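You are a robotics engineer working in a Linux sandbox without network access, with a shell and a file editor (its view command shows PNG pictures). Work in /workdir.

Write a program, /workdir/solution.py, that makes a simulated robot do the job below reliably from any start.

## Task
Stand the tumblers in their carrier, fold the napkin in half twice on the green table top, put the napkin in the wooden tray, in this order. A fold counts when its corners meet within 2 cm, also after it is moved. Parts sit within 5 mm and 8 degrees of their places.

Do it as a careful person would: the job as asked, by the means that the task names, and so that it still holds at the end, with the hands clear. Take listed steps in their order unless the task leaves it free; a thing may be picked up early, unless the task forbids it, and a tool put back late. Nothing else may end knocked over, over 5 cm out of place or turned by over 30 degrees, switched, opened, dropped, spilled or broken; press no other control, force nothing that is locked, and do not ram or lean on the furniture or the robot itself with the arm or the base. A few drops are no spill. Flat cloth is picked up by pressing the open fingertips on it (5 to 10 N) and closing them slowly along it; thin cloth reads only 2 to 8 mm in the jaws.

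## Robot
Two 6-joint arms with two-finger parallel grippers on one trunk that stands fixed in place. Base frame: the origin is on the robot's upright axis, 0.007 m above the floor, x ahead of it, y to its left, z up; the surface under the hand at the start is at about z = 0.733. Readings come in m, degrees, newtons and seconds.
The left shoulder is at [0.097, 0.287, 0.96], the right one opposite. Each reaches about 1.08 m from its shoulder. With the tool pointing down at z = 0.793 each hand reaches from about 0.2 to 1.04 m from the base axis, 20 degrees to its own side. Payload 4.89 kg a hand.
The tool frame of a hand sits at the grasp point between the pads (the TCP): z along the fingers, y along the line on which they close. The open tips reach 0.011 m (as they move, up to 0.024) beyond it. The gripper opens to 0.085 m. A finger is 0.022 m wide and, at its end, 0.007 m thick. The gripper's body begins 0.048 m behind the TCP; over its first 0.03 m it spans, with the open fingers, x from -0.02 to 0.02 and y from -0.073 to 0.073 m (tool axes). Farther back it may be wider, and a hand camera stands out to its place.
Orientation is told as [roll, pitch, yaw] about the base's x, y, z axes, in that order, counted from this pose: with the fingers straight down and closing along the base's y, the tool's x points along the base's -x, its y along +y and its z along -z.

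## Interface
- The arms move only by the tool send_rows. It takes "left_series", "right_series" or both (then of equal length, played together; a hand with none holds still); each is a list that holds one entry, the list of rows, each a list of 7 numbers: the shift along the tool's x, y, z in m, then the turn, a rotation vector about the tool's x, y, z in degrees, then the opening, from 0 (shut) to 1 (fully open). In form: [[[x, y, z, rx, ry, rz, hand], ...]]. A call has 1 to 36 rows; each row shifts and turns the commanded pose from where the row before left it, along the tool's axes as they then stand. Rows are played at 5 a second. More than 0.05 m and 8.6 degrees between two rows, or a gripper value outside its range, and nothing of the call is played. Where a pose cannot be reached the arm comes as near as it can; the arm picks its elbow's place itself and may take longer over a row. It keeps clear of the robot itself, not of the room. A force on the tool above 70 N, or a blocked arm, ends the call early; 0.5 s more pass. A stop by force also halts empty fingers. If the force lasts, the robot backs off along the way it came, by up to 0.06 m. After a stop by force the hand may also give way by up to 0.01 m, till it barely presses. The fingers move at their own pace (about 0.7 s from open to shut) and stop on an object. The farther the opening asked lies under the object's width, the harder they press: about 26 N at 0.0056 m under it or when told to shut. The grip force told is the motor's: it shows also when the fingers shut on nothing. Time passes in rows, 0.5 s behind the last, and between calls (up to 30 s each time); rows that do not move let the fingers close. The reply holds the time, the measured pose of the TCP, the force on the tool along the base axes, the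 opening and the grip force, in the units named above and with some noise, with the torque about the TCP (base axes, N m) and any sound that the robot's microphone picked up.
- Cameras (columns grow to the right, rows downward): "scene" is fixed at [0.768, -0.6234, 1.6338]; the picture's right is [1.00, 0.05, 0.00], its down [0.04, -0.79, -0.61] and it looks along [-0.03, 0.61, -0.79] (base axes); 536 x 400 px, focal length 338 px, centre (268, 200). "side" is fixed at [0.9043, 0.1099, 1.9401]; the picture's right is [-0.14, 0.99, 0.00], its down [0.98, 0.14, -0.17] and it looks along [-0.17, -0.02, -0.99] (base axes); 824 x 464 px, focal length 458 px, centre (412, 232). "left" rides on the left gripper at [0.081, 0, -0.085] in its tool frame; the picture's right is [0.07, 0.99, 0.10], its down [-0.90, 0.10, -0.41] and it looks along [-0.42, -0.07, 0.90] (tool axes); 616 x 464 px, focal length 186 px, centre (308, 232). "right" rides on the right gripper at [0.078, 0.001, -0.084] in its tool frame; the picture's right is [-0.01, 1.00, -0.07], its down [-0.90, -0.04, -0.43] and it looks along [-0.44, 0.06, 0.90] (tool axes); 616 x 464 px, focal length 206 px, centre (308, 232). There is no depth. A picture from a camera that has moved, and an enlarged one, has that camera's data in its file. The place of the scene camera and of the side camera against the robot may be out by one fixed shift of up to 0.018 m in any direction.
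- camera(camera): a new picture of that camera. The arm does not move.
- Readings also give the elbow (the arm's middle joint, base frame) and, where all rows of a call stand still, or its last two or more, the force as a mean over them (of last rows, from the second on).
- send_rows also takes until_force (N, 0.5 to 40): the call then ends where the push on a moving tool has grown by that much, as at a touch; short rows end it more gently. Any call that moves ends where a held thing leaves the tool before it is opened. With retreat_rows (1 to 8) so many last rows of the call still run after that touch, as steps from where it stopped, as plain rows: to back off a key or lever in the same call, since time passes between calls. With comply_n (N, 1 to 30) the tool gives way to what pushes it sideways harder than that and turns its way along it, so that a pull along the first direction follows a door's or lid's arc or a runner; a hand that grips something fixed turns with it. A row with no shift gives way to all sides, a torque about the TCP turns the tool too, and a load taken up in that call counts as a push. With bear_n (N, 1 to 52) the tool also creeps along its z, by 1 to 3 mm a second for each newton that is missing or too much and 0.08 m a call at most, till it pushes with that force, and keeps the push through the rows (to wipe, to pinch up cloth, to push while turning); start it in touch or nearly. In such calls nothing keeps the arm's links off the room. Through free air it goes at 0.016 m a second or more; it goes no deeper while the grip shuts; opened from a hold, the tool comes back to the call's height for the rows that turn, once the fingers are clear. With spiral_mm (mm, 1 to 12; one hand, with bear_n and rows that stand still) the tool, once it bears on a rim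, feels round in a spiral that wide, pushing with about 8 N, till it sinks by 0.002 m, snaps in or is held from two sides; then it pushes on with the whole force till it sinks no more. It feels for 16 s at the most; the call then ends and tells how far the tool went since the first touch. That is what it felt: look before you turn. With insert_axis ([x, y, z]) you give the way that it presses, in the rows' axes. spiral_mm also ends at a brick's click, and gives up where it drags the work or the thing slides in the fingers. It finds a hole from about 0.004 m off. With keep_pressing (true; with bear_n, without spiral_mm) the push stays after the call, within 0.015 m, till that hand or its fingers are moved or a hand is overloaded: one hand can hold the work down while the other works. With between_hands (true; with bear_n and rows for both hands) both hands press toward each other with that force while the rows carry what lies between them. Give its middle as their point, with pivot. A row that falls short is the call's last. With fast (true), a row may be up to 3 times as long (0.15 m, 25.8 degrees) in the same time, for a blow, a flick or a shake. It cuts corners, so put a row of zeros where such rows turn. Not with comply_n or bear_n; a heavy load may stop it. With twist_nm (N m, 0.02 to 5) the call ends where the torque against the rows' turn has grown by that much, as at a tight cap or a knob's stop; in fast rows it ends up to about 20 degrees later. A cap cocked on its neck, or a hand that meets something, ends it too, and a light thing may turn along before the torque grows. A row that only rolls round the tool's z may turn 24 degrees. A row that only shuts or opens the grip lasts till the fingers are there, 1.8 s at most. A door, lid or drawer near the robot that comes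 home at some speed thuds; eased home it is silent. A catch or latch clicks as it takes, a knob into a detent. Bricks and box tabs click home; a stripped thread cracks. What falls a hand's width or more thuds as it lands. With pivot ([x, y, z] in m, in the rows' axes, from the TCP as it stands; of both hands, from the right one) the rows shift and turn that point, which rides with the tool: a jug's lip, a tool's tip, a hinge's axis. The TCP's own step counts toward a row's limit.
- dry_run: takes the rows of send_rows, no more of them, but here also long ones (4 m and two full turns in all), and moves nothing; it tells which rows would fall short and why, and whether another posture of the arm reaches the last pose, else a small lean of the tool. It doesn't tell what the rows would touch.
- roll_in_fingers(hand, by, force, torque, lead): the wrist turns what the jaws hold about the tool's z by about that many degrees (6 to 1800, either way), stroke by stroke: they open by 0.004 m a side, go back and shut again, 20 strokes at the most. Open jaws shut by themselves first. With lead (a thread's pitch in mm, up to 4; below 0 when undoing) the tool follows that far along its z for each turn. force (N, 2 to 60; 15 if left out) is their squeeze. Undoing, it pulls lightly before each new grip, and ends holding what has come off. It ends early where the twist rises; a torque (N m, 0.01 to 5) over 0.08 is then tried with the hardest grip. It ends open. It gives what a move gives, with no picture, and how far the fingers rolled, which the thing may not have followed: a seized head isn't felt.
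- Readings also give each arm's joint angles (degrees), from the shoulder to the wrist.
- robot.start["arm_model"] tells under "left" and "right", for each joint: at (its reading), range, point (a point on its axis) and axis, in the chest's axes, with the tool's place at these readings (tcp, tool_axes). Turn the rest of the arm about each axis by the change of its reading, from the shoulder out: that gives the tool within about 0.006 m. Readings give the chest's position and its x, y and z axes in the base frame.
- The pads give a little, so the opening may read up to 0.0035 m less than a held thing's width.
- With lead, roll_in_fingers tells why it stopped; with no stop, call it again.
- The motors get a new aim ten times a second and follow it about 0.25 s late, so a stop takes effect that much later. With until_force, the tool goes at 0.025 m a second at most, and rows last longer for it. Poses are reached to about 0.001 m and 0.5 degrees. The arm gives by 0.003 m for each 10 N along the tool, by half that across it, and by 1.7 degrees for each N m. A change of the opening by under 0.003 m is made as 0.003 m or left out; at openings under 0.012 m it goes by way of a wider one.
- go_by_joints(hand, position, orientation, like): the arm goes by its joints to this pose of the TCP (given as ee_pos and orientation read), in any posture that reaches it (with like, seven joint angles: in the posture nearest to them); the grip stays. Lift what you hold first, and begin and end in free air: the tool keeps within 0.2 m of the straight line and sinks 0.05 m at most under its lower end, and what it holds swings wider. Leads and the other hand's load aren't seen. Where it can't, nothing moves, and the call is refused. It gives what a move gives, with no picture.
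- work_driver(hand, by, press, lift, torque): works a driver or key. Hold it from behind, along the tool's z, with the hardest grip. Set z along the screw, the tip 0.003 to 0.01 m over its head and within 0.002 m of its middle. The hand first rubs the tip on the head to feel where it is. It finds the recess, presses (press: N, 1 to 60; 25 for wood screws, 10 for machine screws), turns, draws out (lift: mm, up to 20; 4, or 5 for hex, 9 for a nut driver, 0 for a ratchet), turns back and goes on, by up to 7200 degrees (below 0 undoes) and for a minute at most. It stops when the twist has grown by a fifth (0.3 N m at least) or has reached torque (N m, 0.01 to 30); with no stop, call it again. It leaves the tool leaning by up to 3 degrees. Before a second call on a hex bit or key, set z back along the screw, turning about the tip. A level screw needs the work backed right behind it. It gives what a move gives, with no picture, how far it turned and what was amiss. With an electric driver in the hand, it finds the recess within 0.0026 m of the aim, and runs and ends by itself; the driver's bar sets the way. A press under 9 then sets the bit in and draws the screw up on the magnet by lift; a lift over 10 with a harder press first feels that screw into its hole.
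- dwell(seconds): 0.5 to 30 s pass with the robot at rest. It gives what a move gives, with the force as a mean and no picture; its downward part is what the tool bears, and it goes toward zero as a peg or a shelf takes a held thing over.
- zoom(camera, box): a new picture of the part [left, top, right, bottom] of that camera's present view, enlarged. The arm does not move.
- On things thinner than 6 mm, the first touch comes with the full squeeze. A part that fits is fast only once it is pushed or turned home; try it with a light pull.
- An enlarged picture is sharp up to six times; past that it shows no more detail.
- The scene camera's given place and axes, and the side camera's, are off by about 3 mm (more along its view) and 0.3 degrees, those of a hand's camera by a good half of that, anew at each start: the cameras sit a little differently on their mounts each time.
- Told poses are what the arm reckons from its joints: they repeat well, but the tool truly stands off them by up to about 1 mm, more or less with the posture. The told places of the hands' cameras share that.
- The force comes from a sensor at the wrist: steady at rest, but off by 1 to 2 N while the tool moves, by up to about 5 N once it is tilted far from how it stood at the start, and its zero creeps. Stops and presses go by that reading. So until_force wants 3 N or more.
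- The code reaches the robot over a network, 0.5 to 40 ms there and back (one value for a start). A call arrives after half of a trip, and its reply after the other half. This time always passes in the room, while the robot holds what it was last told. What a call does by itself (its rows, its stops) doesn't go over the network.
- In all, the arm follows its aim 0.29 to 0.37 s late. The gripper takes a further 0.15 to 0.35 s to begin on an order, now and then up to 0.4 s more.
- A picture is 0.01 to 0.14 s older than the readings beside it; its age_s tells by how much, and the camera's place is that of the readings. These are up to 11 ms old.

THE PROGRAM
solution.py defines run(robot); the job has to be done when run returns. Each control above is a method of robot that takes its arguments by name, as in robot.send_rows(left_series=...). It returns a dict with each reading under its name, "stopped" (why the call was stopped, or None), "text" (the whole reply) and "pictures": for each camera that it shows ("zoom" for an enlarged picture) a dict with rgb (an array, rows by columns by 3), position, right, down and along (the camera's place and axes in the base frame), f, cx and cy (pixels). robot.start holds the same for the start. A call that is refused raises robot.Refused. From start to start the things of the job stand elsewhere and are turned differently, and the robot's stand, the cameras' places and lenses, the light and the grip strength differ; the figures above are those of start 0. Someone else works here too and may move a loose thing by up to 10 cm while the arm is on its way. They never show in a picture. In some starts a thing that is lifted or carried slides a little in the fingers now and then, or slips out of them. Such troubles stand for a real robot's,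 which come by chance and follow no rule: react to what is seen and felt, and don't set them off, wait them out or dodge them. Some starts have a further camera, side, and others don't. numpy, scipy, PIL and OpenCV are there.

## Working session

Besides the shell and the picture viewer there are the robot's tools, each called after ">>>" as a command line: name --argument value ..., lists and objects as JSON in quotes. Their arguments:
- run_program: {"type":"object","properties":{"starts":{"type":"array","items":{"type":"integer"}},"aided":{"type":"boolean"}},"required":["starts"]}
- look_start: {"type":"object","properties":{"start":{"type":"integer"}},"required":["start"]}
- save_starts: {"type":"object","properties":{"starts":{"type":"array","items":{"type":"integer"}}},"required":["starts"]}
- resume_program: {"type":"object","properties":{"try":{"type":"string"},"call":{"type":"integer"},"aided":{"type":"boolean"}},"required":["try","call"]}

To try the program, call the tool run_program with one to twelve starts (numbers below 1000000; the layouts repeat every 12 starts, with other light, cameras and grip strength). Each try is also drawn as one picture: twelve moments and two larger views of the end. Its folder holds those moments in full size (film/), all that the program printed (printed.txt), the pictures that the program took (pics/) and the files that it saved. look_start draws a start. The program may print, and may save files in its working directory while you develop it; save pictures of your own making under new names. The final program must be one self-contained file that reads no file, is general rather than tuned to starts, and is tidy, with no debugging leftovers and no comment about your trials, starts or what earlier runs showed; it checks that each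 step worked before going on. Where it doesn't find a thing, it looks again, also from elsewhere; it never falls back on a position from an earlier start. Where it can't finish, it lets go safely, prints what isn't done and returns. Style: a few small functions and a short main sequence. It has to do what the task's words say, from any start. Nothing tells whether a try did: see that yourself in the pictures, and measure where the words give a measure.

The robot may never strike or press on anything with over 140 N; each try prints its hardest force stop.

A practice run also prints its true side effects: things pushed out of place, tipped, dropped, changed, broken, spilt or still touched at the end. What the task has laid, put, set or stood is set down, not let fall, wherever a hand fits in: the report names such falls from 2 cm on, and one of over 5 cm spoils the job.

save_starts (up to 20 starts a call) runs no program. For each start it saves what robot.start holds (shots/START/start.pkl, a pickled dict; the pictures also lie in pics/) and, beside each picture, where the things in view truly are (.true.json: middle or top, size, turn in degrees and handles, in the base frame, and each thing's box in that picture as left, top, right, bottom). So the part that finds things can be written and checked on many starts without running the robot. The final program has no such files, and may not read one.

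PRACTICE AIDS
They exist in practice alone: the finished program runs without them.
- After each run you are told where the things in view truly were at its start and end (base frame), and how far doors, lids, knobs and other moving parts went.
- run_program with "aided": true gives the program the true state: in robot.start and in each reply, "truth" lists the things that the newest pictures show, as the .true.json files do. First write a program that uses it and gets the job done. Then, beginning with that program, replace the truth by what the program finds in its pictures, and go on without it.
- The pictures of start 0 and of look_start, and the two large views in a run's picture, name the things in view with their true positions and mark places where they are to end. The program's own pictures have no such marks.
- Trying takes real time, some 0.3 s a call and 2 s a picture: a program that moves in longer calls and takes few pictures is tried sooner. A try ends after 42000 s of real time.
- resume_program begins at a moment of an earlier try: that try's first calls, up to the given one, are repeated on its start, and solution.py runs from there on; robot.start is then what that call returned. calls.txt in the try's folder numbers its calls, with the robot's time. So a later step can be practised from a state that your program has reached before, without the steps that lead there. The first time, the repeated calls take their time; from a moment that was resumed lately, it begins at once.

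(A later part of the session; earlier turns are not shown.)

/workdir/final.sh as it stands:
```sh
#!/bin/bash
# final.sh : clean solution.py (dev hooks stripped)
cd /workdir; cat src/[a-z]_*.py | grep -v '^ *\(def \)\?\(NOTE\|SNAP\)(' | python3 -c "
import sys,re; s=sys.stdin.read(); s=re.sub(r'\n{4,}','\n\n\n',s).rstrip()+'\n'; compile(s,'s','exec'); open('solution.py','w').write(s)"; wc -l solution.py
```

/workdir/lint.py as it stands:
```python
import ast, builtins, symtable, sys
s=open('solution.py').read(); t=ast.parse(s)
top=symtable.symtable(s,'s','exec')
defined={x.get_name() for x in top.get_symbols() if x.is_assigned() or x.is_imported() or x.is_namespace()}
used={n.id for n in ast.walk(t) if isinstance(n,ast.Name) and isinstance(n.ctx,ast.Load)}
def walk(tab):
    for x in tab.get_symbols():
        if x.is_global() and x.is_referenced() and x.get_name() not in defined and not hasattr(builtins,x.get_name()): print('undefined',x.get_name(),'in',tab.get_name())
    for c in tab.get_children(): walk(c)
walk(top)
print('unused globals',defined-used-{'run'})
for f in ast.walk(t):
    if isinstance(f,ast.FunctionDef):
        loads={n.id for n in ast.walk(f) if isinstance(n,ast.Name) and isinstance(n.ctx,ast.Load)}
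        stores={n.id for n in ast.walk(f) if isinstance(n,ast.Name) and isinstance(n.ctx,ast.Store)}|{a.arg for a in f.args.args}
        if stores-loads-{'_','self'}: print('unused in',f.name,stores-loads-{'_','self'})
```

```bash
cd /workdir && ./final.sh; python3 lint.py; awk 'length>120' solution.py; grep -n "NOTE\|SNAP" solution.py; sed -n 1,420p solution.py
```

```text
1063 solution.py
unused globals set()
"""Stand the tumblers in their carrier, fold the napkin twice and lay it in the tray.

Things are found with the hands' cameras. The napkin is always taken by its faces, after
open fingers have pressed on it and slid it a little over the table's edge.

Once the table is found, all places are in its frame: x inward from the near edge,
y along that edge to the left, z up from the top. Metres and degrees throughout.
"""
from collections import namedtuple
from itertools import islice, takewhile

import cv2
import numpy as np
from scipy import interpolate, ndimage, optimize
from scipy.spatial.transform import Rotation

SIDE = {"left": 1, "right": -1}
OPEN = 0.085
UP = np.array([0.0, 0.0, 1.0])
FINGERS_DOWN = np.diag([-1.0, 1.0, -1.0])

Pose = namedtuple("Pose", "tcp axes width")


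class Trouble(Exception):
    """A step did not work."""


# ---------------------------------------------------------------- moving

def spin(axis, angle):
    return Rotation.from_euler(axis, angle, degrees=True).as_matrix()


def unit(angle):
    return np.stack([np.cos(np.radians(angle)), np.sin(np.radians(angle))], -1)


def bearing(v):
    return np.degrees(np.arctan2(v[1], v[0]))


def wrap(angle, period=360):
    return (angle + period / 2) % period - period / 2


def at(xy, z):
    xy = np.asarray(xy, float)
    return np.concatenate([xy, np.full(xy.shape[:-1] + (1,), z)], -1)


def attitude(yaw, lean=0.0):
    """Tool axes: the fingers lean toward the bearing yaw and close across it."""
    return spin("z", yaw) @ spin("y", -lean) @ FINGERS_DOWN


def tip_reach(width):
    """How far the fingertips, which move on an arc, stand out beyond the TCP."""
    return 0.024 - 0.057 + np.sqrt(0.057 ** 2 - (width / 2 - 0.005) ** 2)


def tips(point, axes, width, shut_to=None):
    """The pose with the fingertips at this point (once they have shut to shut_to)."""
    reach = tip_reach(width if shut_to is None else shut_to)
    return Pose(np.asarray(point, float) - axes[:, 2] * reach, axes, width)


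def yaw_of(pose):
    return wrap(bearing(pose.axes[:, 1]) - 90)


def shifted(pose, by):
    return pose._replace(tcp=pose.tcp + by)


def rows_between(a, b, count):
    turn = Rotation.from_matrix(a.axes.T @ b.axes).as_rotvec(degrees=True) / count
    frames = a.axes @ Rotation.from_rotvec(np.outer(range(count), turn), degrees=True).as_matrix()
    step = (b.tcp - a.tcp) / count
    return [[*map(float, step @ f), *map(float, turn), min(float(b.width) / OPEN, 1.0)] for f in frames]


class Rig:
    """The robot, seen from the table's frame, which is only a place to look until find_table has set it."""

    def __init__(self, robot):
        self.robot, self.reading = robot, robot.start
        self.origin, self.axes = np.array([0.6, 0.0, 0.735]), np.eye(3)
        self.width = dict.fromkeys(SIDE, OPEN)
        self.camera_error = dict.fromkeys(SIDE, np.zeros(3))

    def local(self, point):
        return (np.asarray(point) - self.origin) @ self.axes

    def pose(self, hand):
        axes = self.axes.T @ spin("xyz", self.reading[hand + "_orientation"]) @ FINGERS_DOWN
        return Pose(self.local(self.reading[hand + "_ee_pos"]), axes, self.width[hand])

    def gap(self, hand):
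        return self.reading[hand + "_grip_width"]

    def push(self, hands):
        return np.array([self.reading[hand + "_force"][2] for hand in hands])

    def holds(self, hand):
        return self.gap(hand) > self.width[hand] + (0.003 if self.width[hand] else 0.0003)

    def shoulder(self, hand):
        return self.local([0.06, 0.42 * SIDE[hand], 0.96])

    def reaches(self, hand, pose):
        """Whether upper arm and forearm span the way from the shoulder to the wrist."""
        wrist = pose.tcp - 0.242 * pose.axes[:, 2] - self.shoulder(hand)
        offset = np.degrees(np.arcsin(0.1335 / max(np.hypot(*wrist[:2]), 0.1335)))
        normal = at(unit(bearing(wrist) + SIDE[hand] * offset + 90), 0)
        link = np.cross(pose.axes[:, 2], normal)
        wrist = wrist - 0.1 * link / np.linalg.norm(link)
        return np.linalg.norm(wrist - normal * (wrist @ normal)) < 0.805

    def within_reach(self, hand, pose):
        """The pose, drawn toward the robot as far as the arm needs."""
        nearer = (shifted(pose, [-back, 0, 0]) for back in np.arange(0, 0.25, 0.005))
        return next((other for other in nearer if self.reaches(hand, other)), pose)

    def move(self, *stages, step=0.045, **options):
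        """Go through the stages, each a pose for one or both hands, in straight lines; true on arrival."""
        last = {hand: self.pose(hand) for hand in stages[0]}
        rows = {hand: [] for hand in last}
        for stage in stages:
            count = 1 + int(max(max(
                np.linalg.norm(pose.tcp - last[hand].tcp) / step,
                Rotation.from_matrix(last[hand].axes.T @ pose.axes).magnitude() / np.radians(8),
            ) for hand, pose in stage.items()))
            for hand, pose in stage.items():
                rows[hand] += rows_between(last[hand], pose, count)
            last = stage
        for first in range(0, len(rows[hand]), 36):
            series = {hand + "_series": [part[first:first + 36]] for hand, part in rows.items()}
            self.reading = self.robot.send_rows(**series, **options)
            self.width.update({hand: series[hand + "_series"][0][-1][6] * OPEN for hand in rows})
            if self.reading["stopped"]:
                break
        return all(np.linalg.norm(self.pose(hand).tcp - pose.tcp) < 0.004 for hand, pose in last.items())

    def go(self, *stages, **options):
        """A move that has to arrive."""
        if not self.move(*stages, **options) and (self.reading["stopped"] or not self.move(stages[-1], until_force=10)):
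            raise Trouble(self.reading["stopped"] or "a hand did not get to its place")

    def travel(self, hand, pose, *then):
        """Cross free air to the pose, keeping in reach and within the wrist's range, then go straight on."""
        start, end = self.pose(hand), self.within_reach(hand, pose)
        halfway = Pose((start.tcp + end.tcp) / 2, spin("z", (yaw_of(start) - yaw_of(end)) / 2) @ end.axes, end.width)
        self.go(*[{hand: p} for p in (self.within_reach(hand, halfway), end, *then)])

    def grip(self, hands, width, rows=1, **options):
        self.move(*[{hand: self.pose(hand)._replace(width=width) for hand in hands}] * rows, **options)

    def rise(self, hands, height):
        ways = {hand: UP * max(height - self.pose(hand).tcp[2], 0) for hand in hands}
        stage = {hand: self.within_reach(hand, shifted(self.pose(hand), way)) for hand, way in ways.items()}
        if not self.move(stage):
            self.move(stage)

    def view(self, hand, shot):
        pose = self.pose(hand)._replace(width=self.gap(hand))
        place = self.local(shot["position"]) - pose.axes @ self.camera_error[hand]
        axes = np.array([shot["right"], shot["down"], shot["along"]]) @ self.axes
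        return View(shot["rgb"], place, axes, shot["f"], [shot["cx"], shot["cy"]], pose)

    def look(self, hand, target=None, radius=None):
        """A view from the hand's camera, enlarged to the circle round the target if there is one."""
        whole = self.view(hand, self.robot.camera(camera=hand)["pictures"][hand])
        if target is None:
            return whole
        seen = whole.pixels(circle(target, radius, 0.02)).clip(0, whole.tint.shape[1::-1])
        box = [int(edge) for edge in (*seen.min(0), *seen.max(0))]
        return self.view(hand, self.robot.zoom(camera=hand, box=box)["pictures"]["zoom"])


def first_in_reach(rig, stages):
    """The first of these stages that the hands reach with some way to spare, or else the last."""
    for stage in stages:
        if all(rig.reaches(hand, shifted(pose, [0.02, 0, 0])) for hand, pose in stage.items()):
            break
    return stage


# ---------------------------------------------------------------- seeing

def hand_boxes(width):
    """One half (y > 0) of the hand as boxes in tool axes; the first five show in its camera."""
    w, t = width / 2, tip_reach(width)
    return np.array([
        [[-0.011, w, t - 0.04], [0.011, w + 0.008, t]],
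        [[-0.011, w, t - 0.04], [0.011, w + 0.016, t - 0.024]],
        [[-0.02, w - 0.012, -0.07], [0.02, w + 0.013, t - 0.039]],
        [[-0.014, w, -0.07], [0.014, w + 0.031, t - 0.04]],
        [[-0.02, 0, -0.078], [0.02, 0.073, -0.048]],
        [[0, 0, -0.13], [0.11, 0.045, -0.062]],
        [[-0.07, 0, -0.2], [0.045, 0.07, -0.085]],
    ])


class View:
    """A picture as tints: red, blue and brightness, each relative to the table's green."""

    def __init__(self, rgb, place, axes, f, centre, pose):
        self.place, self.axes, self.f, self.centre = place, axes, f, np.array(centre)
        logs = np.log(cv2.GaussianBlur(rgb.astype(np.float32), (0, 0), 0.7) + 4)
        self.tint = np.dstack([logs[..., 0] - logs[..., 1], logs[..., 2] - logs[..., 1], logs.mean(2)])
        hidden = np.zeros(rgb.shape[:2], np.uint8)
        for box in hand_boxes(pose.width)[:5]:
            for side in (1, -1):
                corners = np.array(np.meshgrid(*box.T)).reshape(3, -1).T * [1, side, 1]
                outline = self.pixels(pose.tcp + corners @ pose.axes.T).clip(-4000, 4000)
                cv2.fillConvexPoly(hidden, cv2.convexHull(outline.astype(np.int32)), 1)
        self.tint[ndimage.binary_dilation(hidden, iterations=5)] = np.nan
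        top = self.sample(at(grid([0.3, place[1]], [0.3, 0.4], 0.008), 0))
        green = top[(top[..., 0] + top[..., 1] < -0.15) & (top[..., 1] < -0.03) & (top[..., 0] < 0.12)]
        self.tint -= np.median(green, 0) if len(green) else np.nan

    def pixels(self, points):
        rays = (points - self.place) @ self.axes.T
        return self.centre - 0.5 + self.f * rays[..., :2] / np.maximum(rays[..., 2:], 1e-3)

    def sample(self, points):
        """The tints seen at these points; NaN where they are out of sight."""
        where = self.pixels(points).astype(np.float32).reshape(-1, points.shape[-2], 2)
        seen = cv2.remap(self.tint, where, None, cv2.INTER_LINEAR, borderValue=(np.nan,) * 3)
        return seen.reshape(points.shape)


def grid(centre, half, cell):
    spans = [np.arange(c - h, c + h, cell) for c, h in zip(centre, np.broadcast_to(half, 2))]
    return np.stack(np.meshgrid(*spans, indexing="ij"), -1)


def circle(centre, radius, z, count=36):
    return at(np.asarray(centre)[..., None, :] + radius * unit(np.arange(count) * 360 / count), z)


def is_green(tint):
    return (abs(tint[..., 0]) < 0.2) & (tint[..., 0] + tint[..., 1] < 0.25)


def is_steel(tint):
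    return (abs(tint[..., 0] + tint[..., 1] - 0.52) < 0.25) & (abs(tint[..., 0] - tint[..., 1]) < 0.17)


def is_blue(tint):
    return tint[..., 1] - tint[..., 0] > 0.4


def is_warm(tint):
    return (tint[..., 0] > 0.3) & (tint[..., 0] - tint[..., 1] > 0.1)


def largest(mask, weight=None):
    """The connected part of the mask that holds the most weight."""
    labels, count = ndimage.label(mask)
    if not count:
        return mask
    return labels == 1 + np.argmax(ndimage.sum(mask if weight is None else weight, labels, range(1, count + 1)))


def find_edge(view):
    """The point of the table's near edge that lies abreast of the camera."""
    cells = grid([0, view.place[1]], [0.16, 0.4], 0.001)[:, ::8]
    tint = view.sample(at(cells, 0))
    top = ndimage.binary_opening(is_green(tint), np.ones((12, 1)))
    first, columns = top.argmax(0), np.arange(top.shape[1])
    points = cells[first, columns][(first > 8) & is_warm(tint[first - 8, columns])]
    if len(points) < 20:
        return None
    fit = optimize.least_squares(lambda line: np.polyval(line, points[:, 1]) - points[:, 0],
                                 [0, np.median(points[:, 0])], loss="soft_l1", f_scale=0.001)
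    return np.array([np.polyval(fit.x, view.place[1]), view.place[1]])


# Proportions of the tea set for a carrier 0.2 m wide; its real size is measured.
PLATE_R, PLATE_Z, HOLE_R, RING_R, SEAT_Z, KNOB_Z = 0.1, 0.028, 0.0263, 0.066, 0.004, 0.119
RIM_R, RIM_Z, FOOT_R, LYING = 0.0275, 0.071, 0.021, 86
ROUND = unit(np.arange(0, 360, 10))

Carrier = namedtuple("Carrier", "x y turn size")
Tumbler = namedtuple("Tumbler", "place tilt mouth")
TeaSet = namedtuple("TeaSet", "carrier free loose places view")


def holes(carrier):
    return np.array(carrier[:2]) + RING_R * carrier.size * unit(carrier.turn + np.arange(0, 360, 60))


def contrast(view, measure, centres, radius, z, blur):
    """How much the measure is higher just inside these circles than just outside them."""
    inner, outer = (measure(view.sample(circle(centres, radius + side, z))) * 1.0 for side in (-blur, blur))
    return np.nan_to_num(np.clip(inner - outer, -1, 1)).mean(-1)


def blueness(tint):
    return np.clip(1.25 * (tint[..., 1] - tint[..., 0]), 0, 1)


def blue_shade(tint):
    return np.where(is_blue(tint), -3 * tint[..., 2], np.nan)


def carrier_match(view, carrier, blur):
    """How well the carrier's outline and its holes, empty or filled, fit the view."""
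    k = carrier.size
    plate = contrast(view, blueness, carrier[:2], PLATE_R * k, PLATE_Z * k, blur)
    empty = contrast(view, blue_shade, holes(carrier), HOLE_R * k, PLATE_Z * k, blur)
    full = contrast(view, is_steel, holes(carrier), RIM_R * k, (RIM_Z + SEAT_Z) * k, blur + 0.001)
    return 3 * plate + np.maximum(empty, 0.5 * full).sum()


def carrier_moved(view, carrier):
    """Whether the carrier fits the view clearly better somewhere else than at its known place."""
    others = [Carrier(*place, *carrier[2:]) for place in grid(carrier[:2], 0.1, 0.013).reshape(-1, 2)]
    return max(carrier_match(view, other, 0.004) for other in others) > 2 * carrier_match(view, carrier, 0.004) + 0.6


def stencil(outline):
    """Weights that add up what lies inside an outline (in cells) and take off what lies just round it."""
    reach = int(1.25 * abs(outline).max()) + 1
    polygons = [np.int32(16 * (scale * outline + reach)) for scale in (0.98, 1.25)]
    inner, outer = (cv2.fillConvexPoly(np.zeros((2 * reach + 1,) * 2), polygon, 1, shift=4).T for polygon in polygons)
    return inner / inner.sum() - (outer - inner) / (outer - inner).sum()


def find_shapes(view, test, cells, shapes, least):
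    """Yield middle and number of the level shapes (outline, height) that pass the colour test, the clearest first."""
    cell = cells[1, 0, 0] - cells[0, 0, 0]
    tints = {z: view.sample(at(cells, z)) for z in {z for _, z in shapes}}
    passed = {z: np.where(np.isnan(tint[..., 0]), 0.4, test(tint)) for z, tint in tints.items()}
    matches = np.array([cv2.filter2D(passed[z], -1, stencil(outline / cell), borderType=cv2.BORDER_CONSTANT)
                        for outline, z in shapes]).reshape(len(shapes), -1)
    cells = cells.reshape(-1, 2)
    which, where = np.nonzero(matches > least)
    sights = (cells[where] - view.place[:2]) / (1 - np.array([z for _, z in shapes])[which, None] / view.place[2])
    scores = matches[which, where]
    while scores.any():
        i = scores.argmax()
        yield cells[where[i]], which[i]
        scores[np.linalg.norm(sights - sights[i], axis=1) < 0.045] = 0


def find_rims(view, size, cells):
    return [place for place, _ in find_shapes(view, is_steel, cells, [(ROUND * RIM_R * size, RIM_Z * size)], 0.55)]


def find_tumblers(view, size, cells):
    """The tumblers, be they upright, upside down or on their side."""
    mouths = range(0, 360, 10)
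    flank = np.array([[1, RIM_R], [-1, FOOT_R], [-1, -FOOT_R], [1, -RIM_R]]) * [RIM_Z / 2, 0.85] * size
    shapes = [(ROUND * radius * size, RIM_Z * size) for radius in (RIM_R, FOOT_R)]
    shapes += [(flank @ unit(np.array([mouth, mouth + 90])), 0.035 * size) for mouth in mouths]
    ways = [(0, 0), (180, 0)] + [(LYING, mouth) for mouth in mouths]
    return [Tumbler(place, *ways[i]) for place, i in find_shapes(view, is_steel, cells, shapes, 0.55)]


def bare_room(view, cells):
    """How far each cell lies from anything that is not the bare table top."""
    bare = np.pad(ndimage.median_filter(is_green(view.sample(at(cells, 0))), 3), 1)
    return ndimage.distance_transform_edt(bare)[1:-1, 1:-1] * (cells[1, 0, 0] - cells[0, 0, 0])


def find_carrier(view):
    cells = grid([0.33, view.place[1]], [0.33, 0.6], 0.003)
    guesses = [Carrier(*centre, turn, size) for size in (0.85, 0.93, 1.01, 1.1, 1.2)
               for centre, _ in islice(find_shapes(view, is_blue, cells, [(ROUND * PLATE_R * size, PLATE_Z)], 0.2), 1)
               for turn in range(0, 60, 5)]
    if not guesses:
        return None
    carrier = max(guesses, key=lambda guess: carrier_match(view, guess, 0.007))
    for blur in (0.007, 0.004, 0.002):
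        simplex = np.array(carrier) + np.eye(5, 4) * blur * [1, 1, 800, 8]
        fit = optimize.minimize(lambda c: -carrier_match(view, Carrier(*c), blur), carrier, method="Nelder-Mead",
                                options={"initial_simplex": simplex, "maxfev": 120})
        carrier = Carrier(*fit.x)
    return carrier if -fit.fun > 2 else None


def near(places, place, within):
    return [other for other in places if np.linalg.norm(other - place) < within]


def find_tea_set(view):
    """The carrier, its open holes, the tumblers still to go in and the places of all tumblers."""
    carrier = find_carrier(view)
    if carrier is None:
        return None
    cells = grid([0.3, carrier.y - 0.1], [0.32, 0.6], 0.002)
    table = cv2.convexHull(np.float32([*cells[largest(bare_room(view, cells) > 0.004)], *holes(carrier)]))
    tumblers = [tumbler for tumbler in find_tumblers(view, carrier.size, cells)
                if cv2.pointPolygonTest(table, tuple(tumbler.place), True) > -0.005]
    upright = [tumbler.place for tumbler in tumblers if not tumbler.tilt]
    free = [hole for hole in holes(carrier) if not near(upright, hole, 0.008)]
    loose = [tumbler for tumbler in tumblers if tumbler.tilt or not near(holes(carrier), tumbler.place, 0.008)]
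    if free and not loose:
        return None
    return TeaSet(carrier, free, loose[:len(free)], [tumbler.place for tumbler in tumblers], view)


CELL = 0.002


def redness(tint):
    return np.nan_to_num(tint[..., 0] + 0.6 * tint[..., 1])


def cloth_mask(tint, cells, ground=0.0, fringe=8):
    """The reddest thing in sight, on a ground of this redness: its checks, with the pale lines round them."""
    red, on_table = redness(tint), cells[..., 0] > 0.003
    reddest = np.percentile(np.append(red[(red > 0.6) & on_table], 0.9), 92)
    checks = ndimage.binary_opening(red > np.maximum(0.66 * reddest, (reddest + ground) / 2))
    between = ndimage.binary_closing(checks, np.ones((11, 11)))
    around = (ndimage.distance_transform_edt(~checks) < fringe) & is_warm(tint) & on_table
    return largest(ndimage.binary_fill_holes(between | around), checks & on_table) & checks[on_table].any()
```

```bash
cd /workdir && sed -n 420,790p solution.py
```

```text
    return largest(ndimage.binary_fill_holes(between | around), checks & on_table) & checks[on_table].any()


def find_napkin(view, cells=None, tray=None):
    """The points that the napkin covers, on the table top, a little beyond its edge or in the tray."""
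    if cells is None:
        cells = grid([0.26, view.place[1]], [0.34, 0.7], CELL)
    floor = np.percentile(redness(view.sample(at(grid([-0.045, view.place[1]], [0.02, 0.3], 0.005), 0))), 70)
    wood = np.median(redness(view.sample(circle(tray.centre, 0.46 * tray.sides.min(), TRAY_Z)))) if tray else 0
    z, fringe = (0.009, 0) if tray else (0.003, 8)
    cloth = cloth_mask(view.sample(at(cells, z)), cells, np.where(cells[..., 0] > 0.003, wood, floor), fringe)
    return cells[cloth] if cloth.sum() > 150 else None


def find_lane(view):
    """The y, as near the robot's middle as may be, at which there is room to turn the napkin."""
    cells = grid([0.19, view.place[1]], [0.13, 0.6], CELL)
    tint = view.sample(at(cells, 0.003))
    clear = (is_green(tint) | ndimage.binary_dilation(cloth_mask(tint, cells), iterations=2)).mean(0) > 0.9
    room = ndimage.distance_transform_edt(np.pad(clear, 1))[1:-1] * CELL
    return cells[0, np.argmax(np.minimum(room, 0.215) - 0.01 * abs(cells[0, :, 1])), 1] if room.max() > 0.16 else None


TRAY_Z = 0.02

Square = namedtuple("Square", "centre turn sides")


def frame_round(points):
    """The rectangle round the points that lies along most of their outline."""
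    hull = cv2.convexHull(points.astype(np.float32))[:, 0].astype(float)
    edges = (hull - np.roll(hull, 1, 0)).T
    turns = np.arange(-45, 45, 0.25)
    votes = np.exp(-(wrap(turns[:, None] - bearing(edges), 90) / 5) ** 2) @ np.hypot(*edges)
    axes = unit(turns[votes.argmax()] + np.array([0, 90]))
    low, high = (hull @ axes.T).min(0), (hull @ axes.T).max(0)
    return Square((low + high) / 2 @ axes, turns[votes.argmax()], high - low)


def corner(points, turn, signs):
    """The outermost corner on the side given by the signs of two axes, turned by turn."""
    axes = unit(turn + np.array([0, 90])) * np.array(signs)[:, None]
    out = points @ axes.T
    close = np.linalg.norm(out - out[out.sum(1).argmax()], axis=1) < 0.025
    return out[close].max(0) @ axes


def find_tray(view):
    cells = grid([0.303, view.place[1]], [0.3, 0.6], CELL)
    tint = view.sample(at(cells, TRAY_Z))
    wood = is_warm(tint) & ~ndimage.binary_dilation(cloth_mask(tint, cells, fringe=0), iterations=2)
    wood = largest(ndimage.binary_opening(wood, np.ones((5, 5))))
    tray = frame_round(cells[wood]) if wood.sum() > 2000 else None
    return tray if tray and tray.sides.min() > max(0.18, 0.92 * tray.sides.max()) else None


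# ---------------------------------------------------------------- the table

CAMERA = np.array([0.08, 0.0, -0.083])


def vantage(rig, hand, target, height):
    """A pose in reach from which the hand's camera sees the target as steeply as it can."""
    yaw = np.clip(bearing(target - rig.shoulder(hand)[:2]), -15, 15)
    for lean in range(-8, 45, 2):
        axes, ray = attitude(yaw, lean), attitude(yaw, lean + 8)[:, 2]
        pose = Pose(at(target, 0) + ray * height / ray[2] - axes @ CAMERA, axes, OPEN)
        if rig.reaches(hand, pose):
            break
    return pose


def seek(rig, hand, find, target, height, what):
    """Look for a thing from above the target and, failing that, more widely from other places."""
    for offset, higher, spread in (([0, 0], 0, 0.7), ([0.08, -0.1], 0.05, 1), ([-0.04, 0.12], 0.05, 1)):
        place = np.add(target, offset)
        rig.travel(hand, vantage(rig, hand, place, height + higher))
        found = find(rig.look(hand, place, spread * (height + higher)))
        if found is not None:
            return found
    raise Trouble(f"the {what} is not to be seen")


def park(rig, *hands):
    rig.rise(hands, 0.18)
    rig.move({hand: Pose(at(rig.local([0.5, 0.42 * SIDE[hand], 0])[:2], 0.25), attitude(0), OPEN) for hand in hands})


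def see_edge(rig, yaw, height):
    """One point of the near edge from each hand's camera, held straight above it."""
    axes = attitude(yaw)
    for x, y, higher in ((0.02, 0.33, 0), (0.02, 0.24, 0.05), (-0.06, 0.3, 0.08)):
        cameras = {hand: np.array([x, y * side, height + higher]) for hand, side in SIDE.items()}
        rig.go({hand: Pose(camera - axes @ CAMERA, axes, OPEN) for hand, camera in cameras.items()})
        found = [find_edge(rig.look(hand)) for hand in SIDE]
        if all(point is not None for point in found):
            return np.array(found)
    raise Trouble("the table's edge is not to be seen")


def set_edge(rig, left, right):
    rig.origin = rig.origin + rig.axes @ at((left + right) / 2, 0)
    rig.axes = rig.axes @ spin("z", bearing(left - right) - 90)


def touch_table(rig, hand):
    """Feel for the height of the top at the barest spot near the edge."""
    view = rig.look(hand)
    cells = grid([0.1, view.place[1]], [0.15, 0.35], 0.005)
    spot = tips(at(cells.reshape(-1, 2)[bare_room(view, cells).argmax()], 0), attitude(0), 0)
    rig.go({hand: shifted(spot, UP * 0.16)}, {hand: shifted(spot, UP * 0.04)})
    if rig.move({hand: shifted(spot, UP * -0.04)}, step=0.003, until_force=3):
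        raise Trouble("the table top is not to be felt")
    rig.origin = rig.origin + UP * (rig.pose(hand).tcp - spot.tcp)
    rig.rise([hand], 0.16)


def find_table(rig):
    """Move the frame onto the table and learn how far each camera sits off its told place."""
    set_edge(rig, *see_edge(rig, 0, 0.45))
    touch_table(rig, "right")
    turned, ahead, opposed = (see_edge(rig, yaw, 0.27) for yaw in (90, 0, -90))
    edge = (turned + opposed) / 2
    for i, hand in enumerate(SIDE):
        rig.camera_error[hand] = rig.camera_error[hand] + [edge[i, 0] - ahead[i, 0], opposed[i, 0] - edge[i, 0], 0]
    set_edge(rig, *edge)


# ---------------------------------------------------------------- the tumblers

HAND = "left"
LOW, LIFT = 0.032, 0.105  # how high a tumbler is carried over the bare table, and over other things
FILLING_REACH = 0.925  # from the shoulder to the farthest carrier that the hand can fill
QUARTER_TURN = (35 - LYING, 35)


def obstacles(tea, but=None):
    """Points on the carrier and on the tumblers' rims."""
    centre, k = tea.carrier[:2], tea.carrier.size
    knob = [circle(centre, 0.011 * k, z * k, 8) for z in KNOB_Z - np.array([0, 0.012, 0.024])]
    rims = [circle(place, RIM_R * k, (RIM_Z + SEAT_Z) * k, 24) for place in tea.places if place is not but]
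    return np.concatenate([circle(centre, PLATE_R * k, PLATE_Z * k), *knob, *rims])


def clearance(pose, points):
    """The least distance between the hand and these points; below 0 where they meet."""
    boxes, points = hand_boxes(pose.width)[:, None], (points - pose.tcp) @ pose.axes
    points[:, 1] = abs(points[:, 1])
    out = np.maximum(boxes[:, :, 0] - points, points - boxes[:, :, 1])
    return (np.linalg.norm(np.maximum(out, 0), axis=2) + np.minimum(out.max(2), 0)).min()


def by_rim(foot, size, yaw, hold, spare):
    """The pose with the fingers on both sides of an upright tumbler; a hold is a lean and a depth past the rim."""
    axes, across = attitude(yaw, hold[0]), 2 * RIM_R * size
    return tips(foot + UP * RIM_Z * size + axes[:, 2] * hold[1], axes, across + spare, across)


def by_waist(place, size, lying, axes):
    """The pose with the fingers on both sides of a tumbler's middle."""
    across = (RIM_R + FOOT_R) * size
    return tips(at(place, (across if lying else RIM_Z * size) / 2) + axes[:, 2] * 0.01, axes, across + 0.028, across)


def roomiest(rig, foot, size, points, holds, spare):
    """The merit, yaw and hold with which the hand best fits round a tumbler that stands there."""
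    options = []
    for hold in holds:
        for yaw in range(-120, 121, 6):
            pose = by_rim(foot, size, yaw, hold, spare)
            if rig.reaches(HAND, pose) and rig.reaches(HAND, shifted(pose, UP * 0.11)):
                room = min(clearance(shifted(pose, UP * up), points) for up in (0, 0.02))
                ease = 0.3 * hold[1] - 1.2e-4 * abs(hold[0]) - 1e-5 * abs(yaw)
                options.append((min(3 * room, room, 0.01) + ease, yaw, hold))
    return max(options, default=(-1, 0, holds[0]))


def bare_spot(rig, tea, tumbler):
    """A place on the table with room to set a tumbler down and turn it over."""
    cells = grid([0.15, tea.carrier.y], [0.2, 0.45], 0.005)
    room, points = bare_room(tea.view, cells)[::4, ::4], obstacles(tea, tumbler.place)
    options = []
    for spot, bare in zip(cells[::4, ::4][room > 0.04], room[room > 0.04]):
        poses = [by_waist(spot, tea.carrier.size, True, attitude(0, lean)) for lean in QUARTER_TURN]
        if all(rig.reaches(HAND, pose) for pose in poses):
            merit = min(0.09, bare, *[clearance(pose, points) + 0.04 for pose in poses])
            options.append((merit - 0.02 * np.linalg.norm(spot - tumbler.place), *spot))
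    if not options:
        raise Trouble("there is no bare place for the tumbler")
    return max(options)[1:]


def shut_on(rig, across):
    rig.grip([HAND], across - 0.016, rows=2)
    if not rig.holds(HAND):
        raise Trouble("the fingers shut on nothing")


def carry(rig, way, step=0.03):
    rig.go(*[{HAND: pose} for pose in way], step=step)
    if not rig.holds(HAND):
        raise Trouble("the tumbler slipped from the fingers")


def lift(rig, by=LOW):
    carry(rig, [rig.within_reach(HAND, shifted(rig.pose(HAND), UP * by))], 0.02)


def way_round(rig, carrier, pose):
    """Poses from above the hand to above this one, on the shorter side of the knob that the arm can pass."""
    def polar(point):
        out = point.tcp[:2] - carrier[:2]
        return [np.linalg.norm(out), bearing(out), max(point.tcp[2], pose.tcp[2] + LIFT), yaw_of(point)]

    start, end, ways = polar(rig.pose(HAND)), polar(pose), []
    short = wrap(end[1] - start[1])
    for sweep in (short, short - 360 * np.sign(short)):
        end[1] = start[1] + sweep
        way = [Pose(at(carrier[:2] + radius * unit(angle), z), spin("z", yaw - end[3]) @ pose.axes, rig.width[HAND])
               for radius, angle, z, yaw in np.linspace(start, end, 11)]
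        ways.append([rig.within_reach(HAND, point) for point in way])
    return max(ways, key=lambda way: min(0.052, *[polar(point)[0] for point in way]))


def kept_low(way, z, size, points):
    """The way, at the height z until hand or tumbler would come near these points."""
    def clear(pose):
        beside = np.linalg.norm(points[:, :2] - pose.tcp[:2], axis=1).min() - RIM_R * size
        return beside > 0.024 and clearance(pose, points) > 0.01

    low = list(takewhile(clear, [pose._replace(tcp=at(pose.tcp[:2], z)) for pose in way]))
    return low[1:] if len(low) == len(way) else low[1:] + way[max(len(low) - 1, 0):]


def bring_over(rig, tea, tumbler, pose):
    way = way_round(rig, tea.carrier, pose)
    carry(rig, kept_low(way, rig.pose(HAND).tcp[2], tea.carrier.size, obstacles(tea, tumbler.place)))


def lower(rig, pose):
    """Bring the held tumbler down to the pose until it touches; returns how much too high that is."""
    pose = pose._replace(width=rig.width[HAND])
    carry(rig, [shifted(pose, UP * min(rig.pose(HAND).tcp[2] - pose.tcp[2], 0.055))], 0.02)
    rig.move({HAND: shifted(pose, UP * -0.008)}, step=0.005, until_force=5)
    return rig.pose(HAND).tcp[2] - pose.tcp[2]


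def release(rig, width):
    rig.grip([HAND], width, rows=2)
    rig.go({HAND: shifted(rig.pose(HAND), UP * 0.09)}, step=0.02)


def pick_tumbler(rig, place, size, yaw, hold):
    pose = by_rim(at(place, 0), size, yaw, hold, 0.02)
    rig.travel(HAND, shifted(pose, UP * 0.12), shifted(pose, UP * (hold[1] + 0.03)))
    seen = near(find_rims(rig.look(HAND), size, grid(place, 0.06, 0.001)), place, 0.014)
    if not seen:
        raise Trouble("the tumbler is no longer where it was")
    pose = shifted(pose, at(seen[0] - place, 0))
    rig.go({HAND: shifted(pose, UP * (hold[1] + 0.012))})
    rig.go({HAND: pose}, until_force=6)
    shut_on(rig, 2 * RIM_R * size)
    lift(rig)


def seat_tumbler(rig, tea, tumbler, pose):
    bring_over(rig, tea, tumbler, pose)
    if carrier_moved(rig.look(HAND), tea.carrier):
        raise Trouble("the carrier is no longer where it was")
    if lower(rig, pose) > 0.019:
        raise Trouble("the tumbler did not go into its hole")
    release(rig, pose.width)


def set_aside(rig, tea, tumbler, hold):
    rig.rise([HAND], LIFT + RIM_Z)
    view = rig.look(HAND)
    if carrier_moved(view, tea.carrier):
        tea = tea._replace(carrier=find_carrier(view) or tea.carrier)
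    pose = by_rim(at(bare_spot(rig, tea, tumbler), 0), tea.carrier.size, 0, hold, 0.02)
    bring_over(rig, tea, tumbler, pose)
    lower(rig, pose)
    release(rig, pose.width)


def plan_tumbler(rig, tea, tumblers):
    """The farthest clear hole, the tumbler that is easiest to take, and how to hold it at both."""
    k = tea.carrier.size
    hole = max(tea.free, key=lambda hole: hole[0] - len(near(tea.places, hole, 0.055 * k)))
    options = []
    for hold in [(lean, depth) for lean in range(-30, 31, 5) for depth in (0.018, 0.028)]:
        options.append(roomiest(rig, at(hole, SEAT_Z), k, obstacles(tea), [hold], 0.007))
    for _, hole_yaw, hold in sorted(options, reverse=True):
        picks = [roomiest(rig, at(t.place, 0), k, obstacles(tea, t.place), [hold], 0.02) for t in tumblers]
        i = np.argmax([pick[0] - 0.01 * np.linalg.norm(t.place - hole) for pick, t in zip(picks, tumblers)])
        if picks[i][0] > -0.01:
            return tumblers[i], picks[i][1], hole, hole_yaw, hold
    raise Trouble("the hand fits round no tumbler")


def see_tumbler(rig, place, size):
    def find(view):
        tumblers = find_tumblers(view, size, grid(place, 0.07, 0.001))
        return min(tumblers, key=lambda tumbler: np.linalg.norm(tumbler.place - place), default=None)

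    return seek(rig, HAND, find, place + [0.03, 0], 0.3, "tumbler")


def right_tumbler(rig, tea, fallen):
    """Take a fallen tumbler to a bare spot and give it a quarter turn toward upright."""
    k, spot = tea.carrier.size, bare_spot(rig, tea, fallen)
    tumbler = see_tumbler(rig, fallen.place, k)
    lying, yaw = tumbler.tilt == LYING, wrap(tumbler.mouth, 180)
    grips = [by_waist(tumbler.place, k, lying, spin("y", -lean) @ attitude(yaw)) for lean in range(0, 31, 3)]
    pose = next((pose for pose in grips if rig.reaches(HAND, pose)), grips[-1])
    rig.travel(HAND, shifted(pose, UP * 0.15), shifted(pose, UP * 0.08))
    if not rig.move({HAND: pose}, until_force=5):
        rig.move({HAND: shifted(rig.pose(HAND), UP * 0.008)})
    shut_on(rig, 2 * FOOT_R * k)
    lift(rig)
    pose = by_waist(spot, k, lying, spin("z", -yaw) @ pose.axes)
    bring_over(rig, tea, fallen, pose)
    lower(rig, pose)
    if tumbler.tilt:
        before, after = QUARTER_TURN if wrap(tumbler.mouth) == yaw else QUARTER_TURN[::-1]
        rig.grip([HAND], pose.width, rows=2)
        rig.go({HAND: by_waist(spot, k, lying, attitude(0, before))})
        shut_on(rig, 2 * FOOT_R * k)
        lift(rig, 0.045)
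        lower(rig, by_waist(spot, k, not lying, attitude(0, after)))
    release(rig, pose.width)


def nearer_place(rig, tea):
    """The place within reach to which the carrier has the shortest free way."""
    shoulder, centre = rig.shoulder(HAND)[:2], np.array(tea.carrier[:2])
    places = shoulder + (FILLING_REACH - 0.035) * unit(bearing(centre - shoulder) + np.arange(-6, 7))
    tint = tea.view.sample(circle(np.linspace([centre], places, 4), 1.1 * PLATE_R * tea.carrier.size, 0))
    free = (is_green(tint) | is_blue(tint)).mean((0, 2))
    return places[np.argmax(free - 0.1 * np.linalg.norm(places - centre, axis=1))]


def slide_carrier(rig, carrier, place):
    """Take the carrier by its knob and slide it to the place."""
    above = at(carrier[:2], KNOB_Z * carrier.size + 0.08)
    pose = first_in_reach(rig, [{HAND: Pose(above, attitude(0, lean), 0.05)} for lean in range(0, 36, 5)])[HAND]
    rig.travel(HAND, pose, shifted(pose, UP * -0.045))
    rig.go({HAND: shifted(pose, UP * -0.09)}, until_force=6)
    shut_on(rig, 0.018)
    rig.go({HAND: shifted(rig.pose(HAND), at(place - carrier[:2], 0))}, until_force=15)
    release(rig, pose.width)


def stand_tumbler(rig, tried):
    """Bring one more tumbler, from a least tried place, toward its hole; true once all stand in the carrier."""
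    tea = seek(rig, HAND, find_tea_set, [0.24, 0.36], 0.58, "whole tea set")
    if not tea.free:
        return True
    if not near([tea.carrier[:2]], rig.shoulder(HAND)[:2], FILLING_REACH):
        return slide_carrier(rig, tea.carrier, nearer_place(rig, tea))
    misses = [len(near(tried, tumbler.place, 0.01)) for tumbler in tea.loose]
    loose = [tumbler for tumbler, count in zip(tea.loose, misses) if count == min(misses)]
    upright = [tumbler for tumbler in loose if not tumbler.tilt]
    if not upright or min(misses) % 3 == 2:
        tried.append(loose[0].place)
        return right_tumbler(rig, tea, loose[0])
    tumbler, yaw, hole, hole_yaw, hold = plan_tumbler(rig, tea, upright)
    tried.append(tumbler.place)
    try:
        pick_tumbler(rig, tumbler.place, tea.carrier.size, yaw, hold)
        seat_tumbler(rig, tea, tumbler, by_rim(at(hole, SEAT_Z), tea.carrier.size, hole_yaw, hold, 0.007))
```

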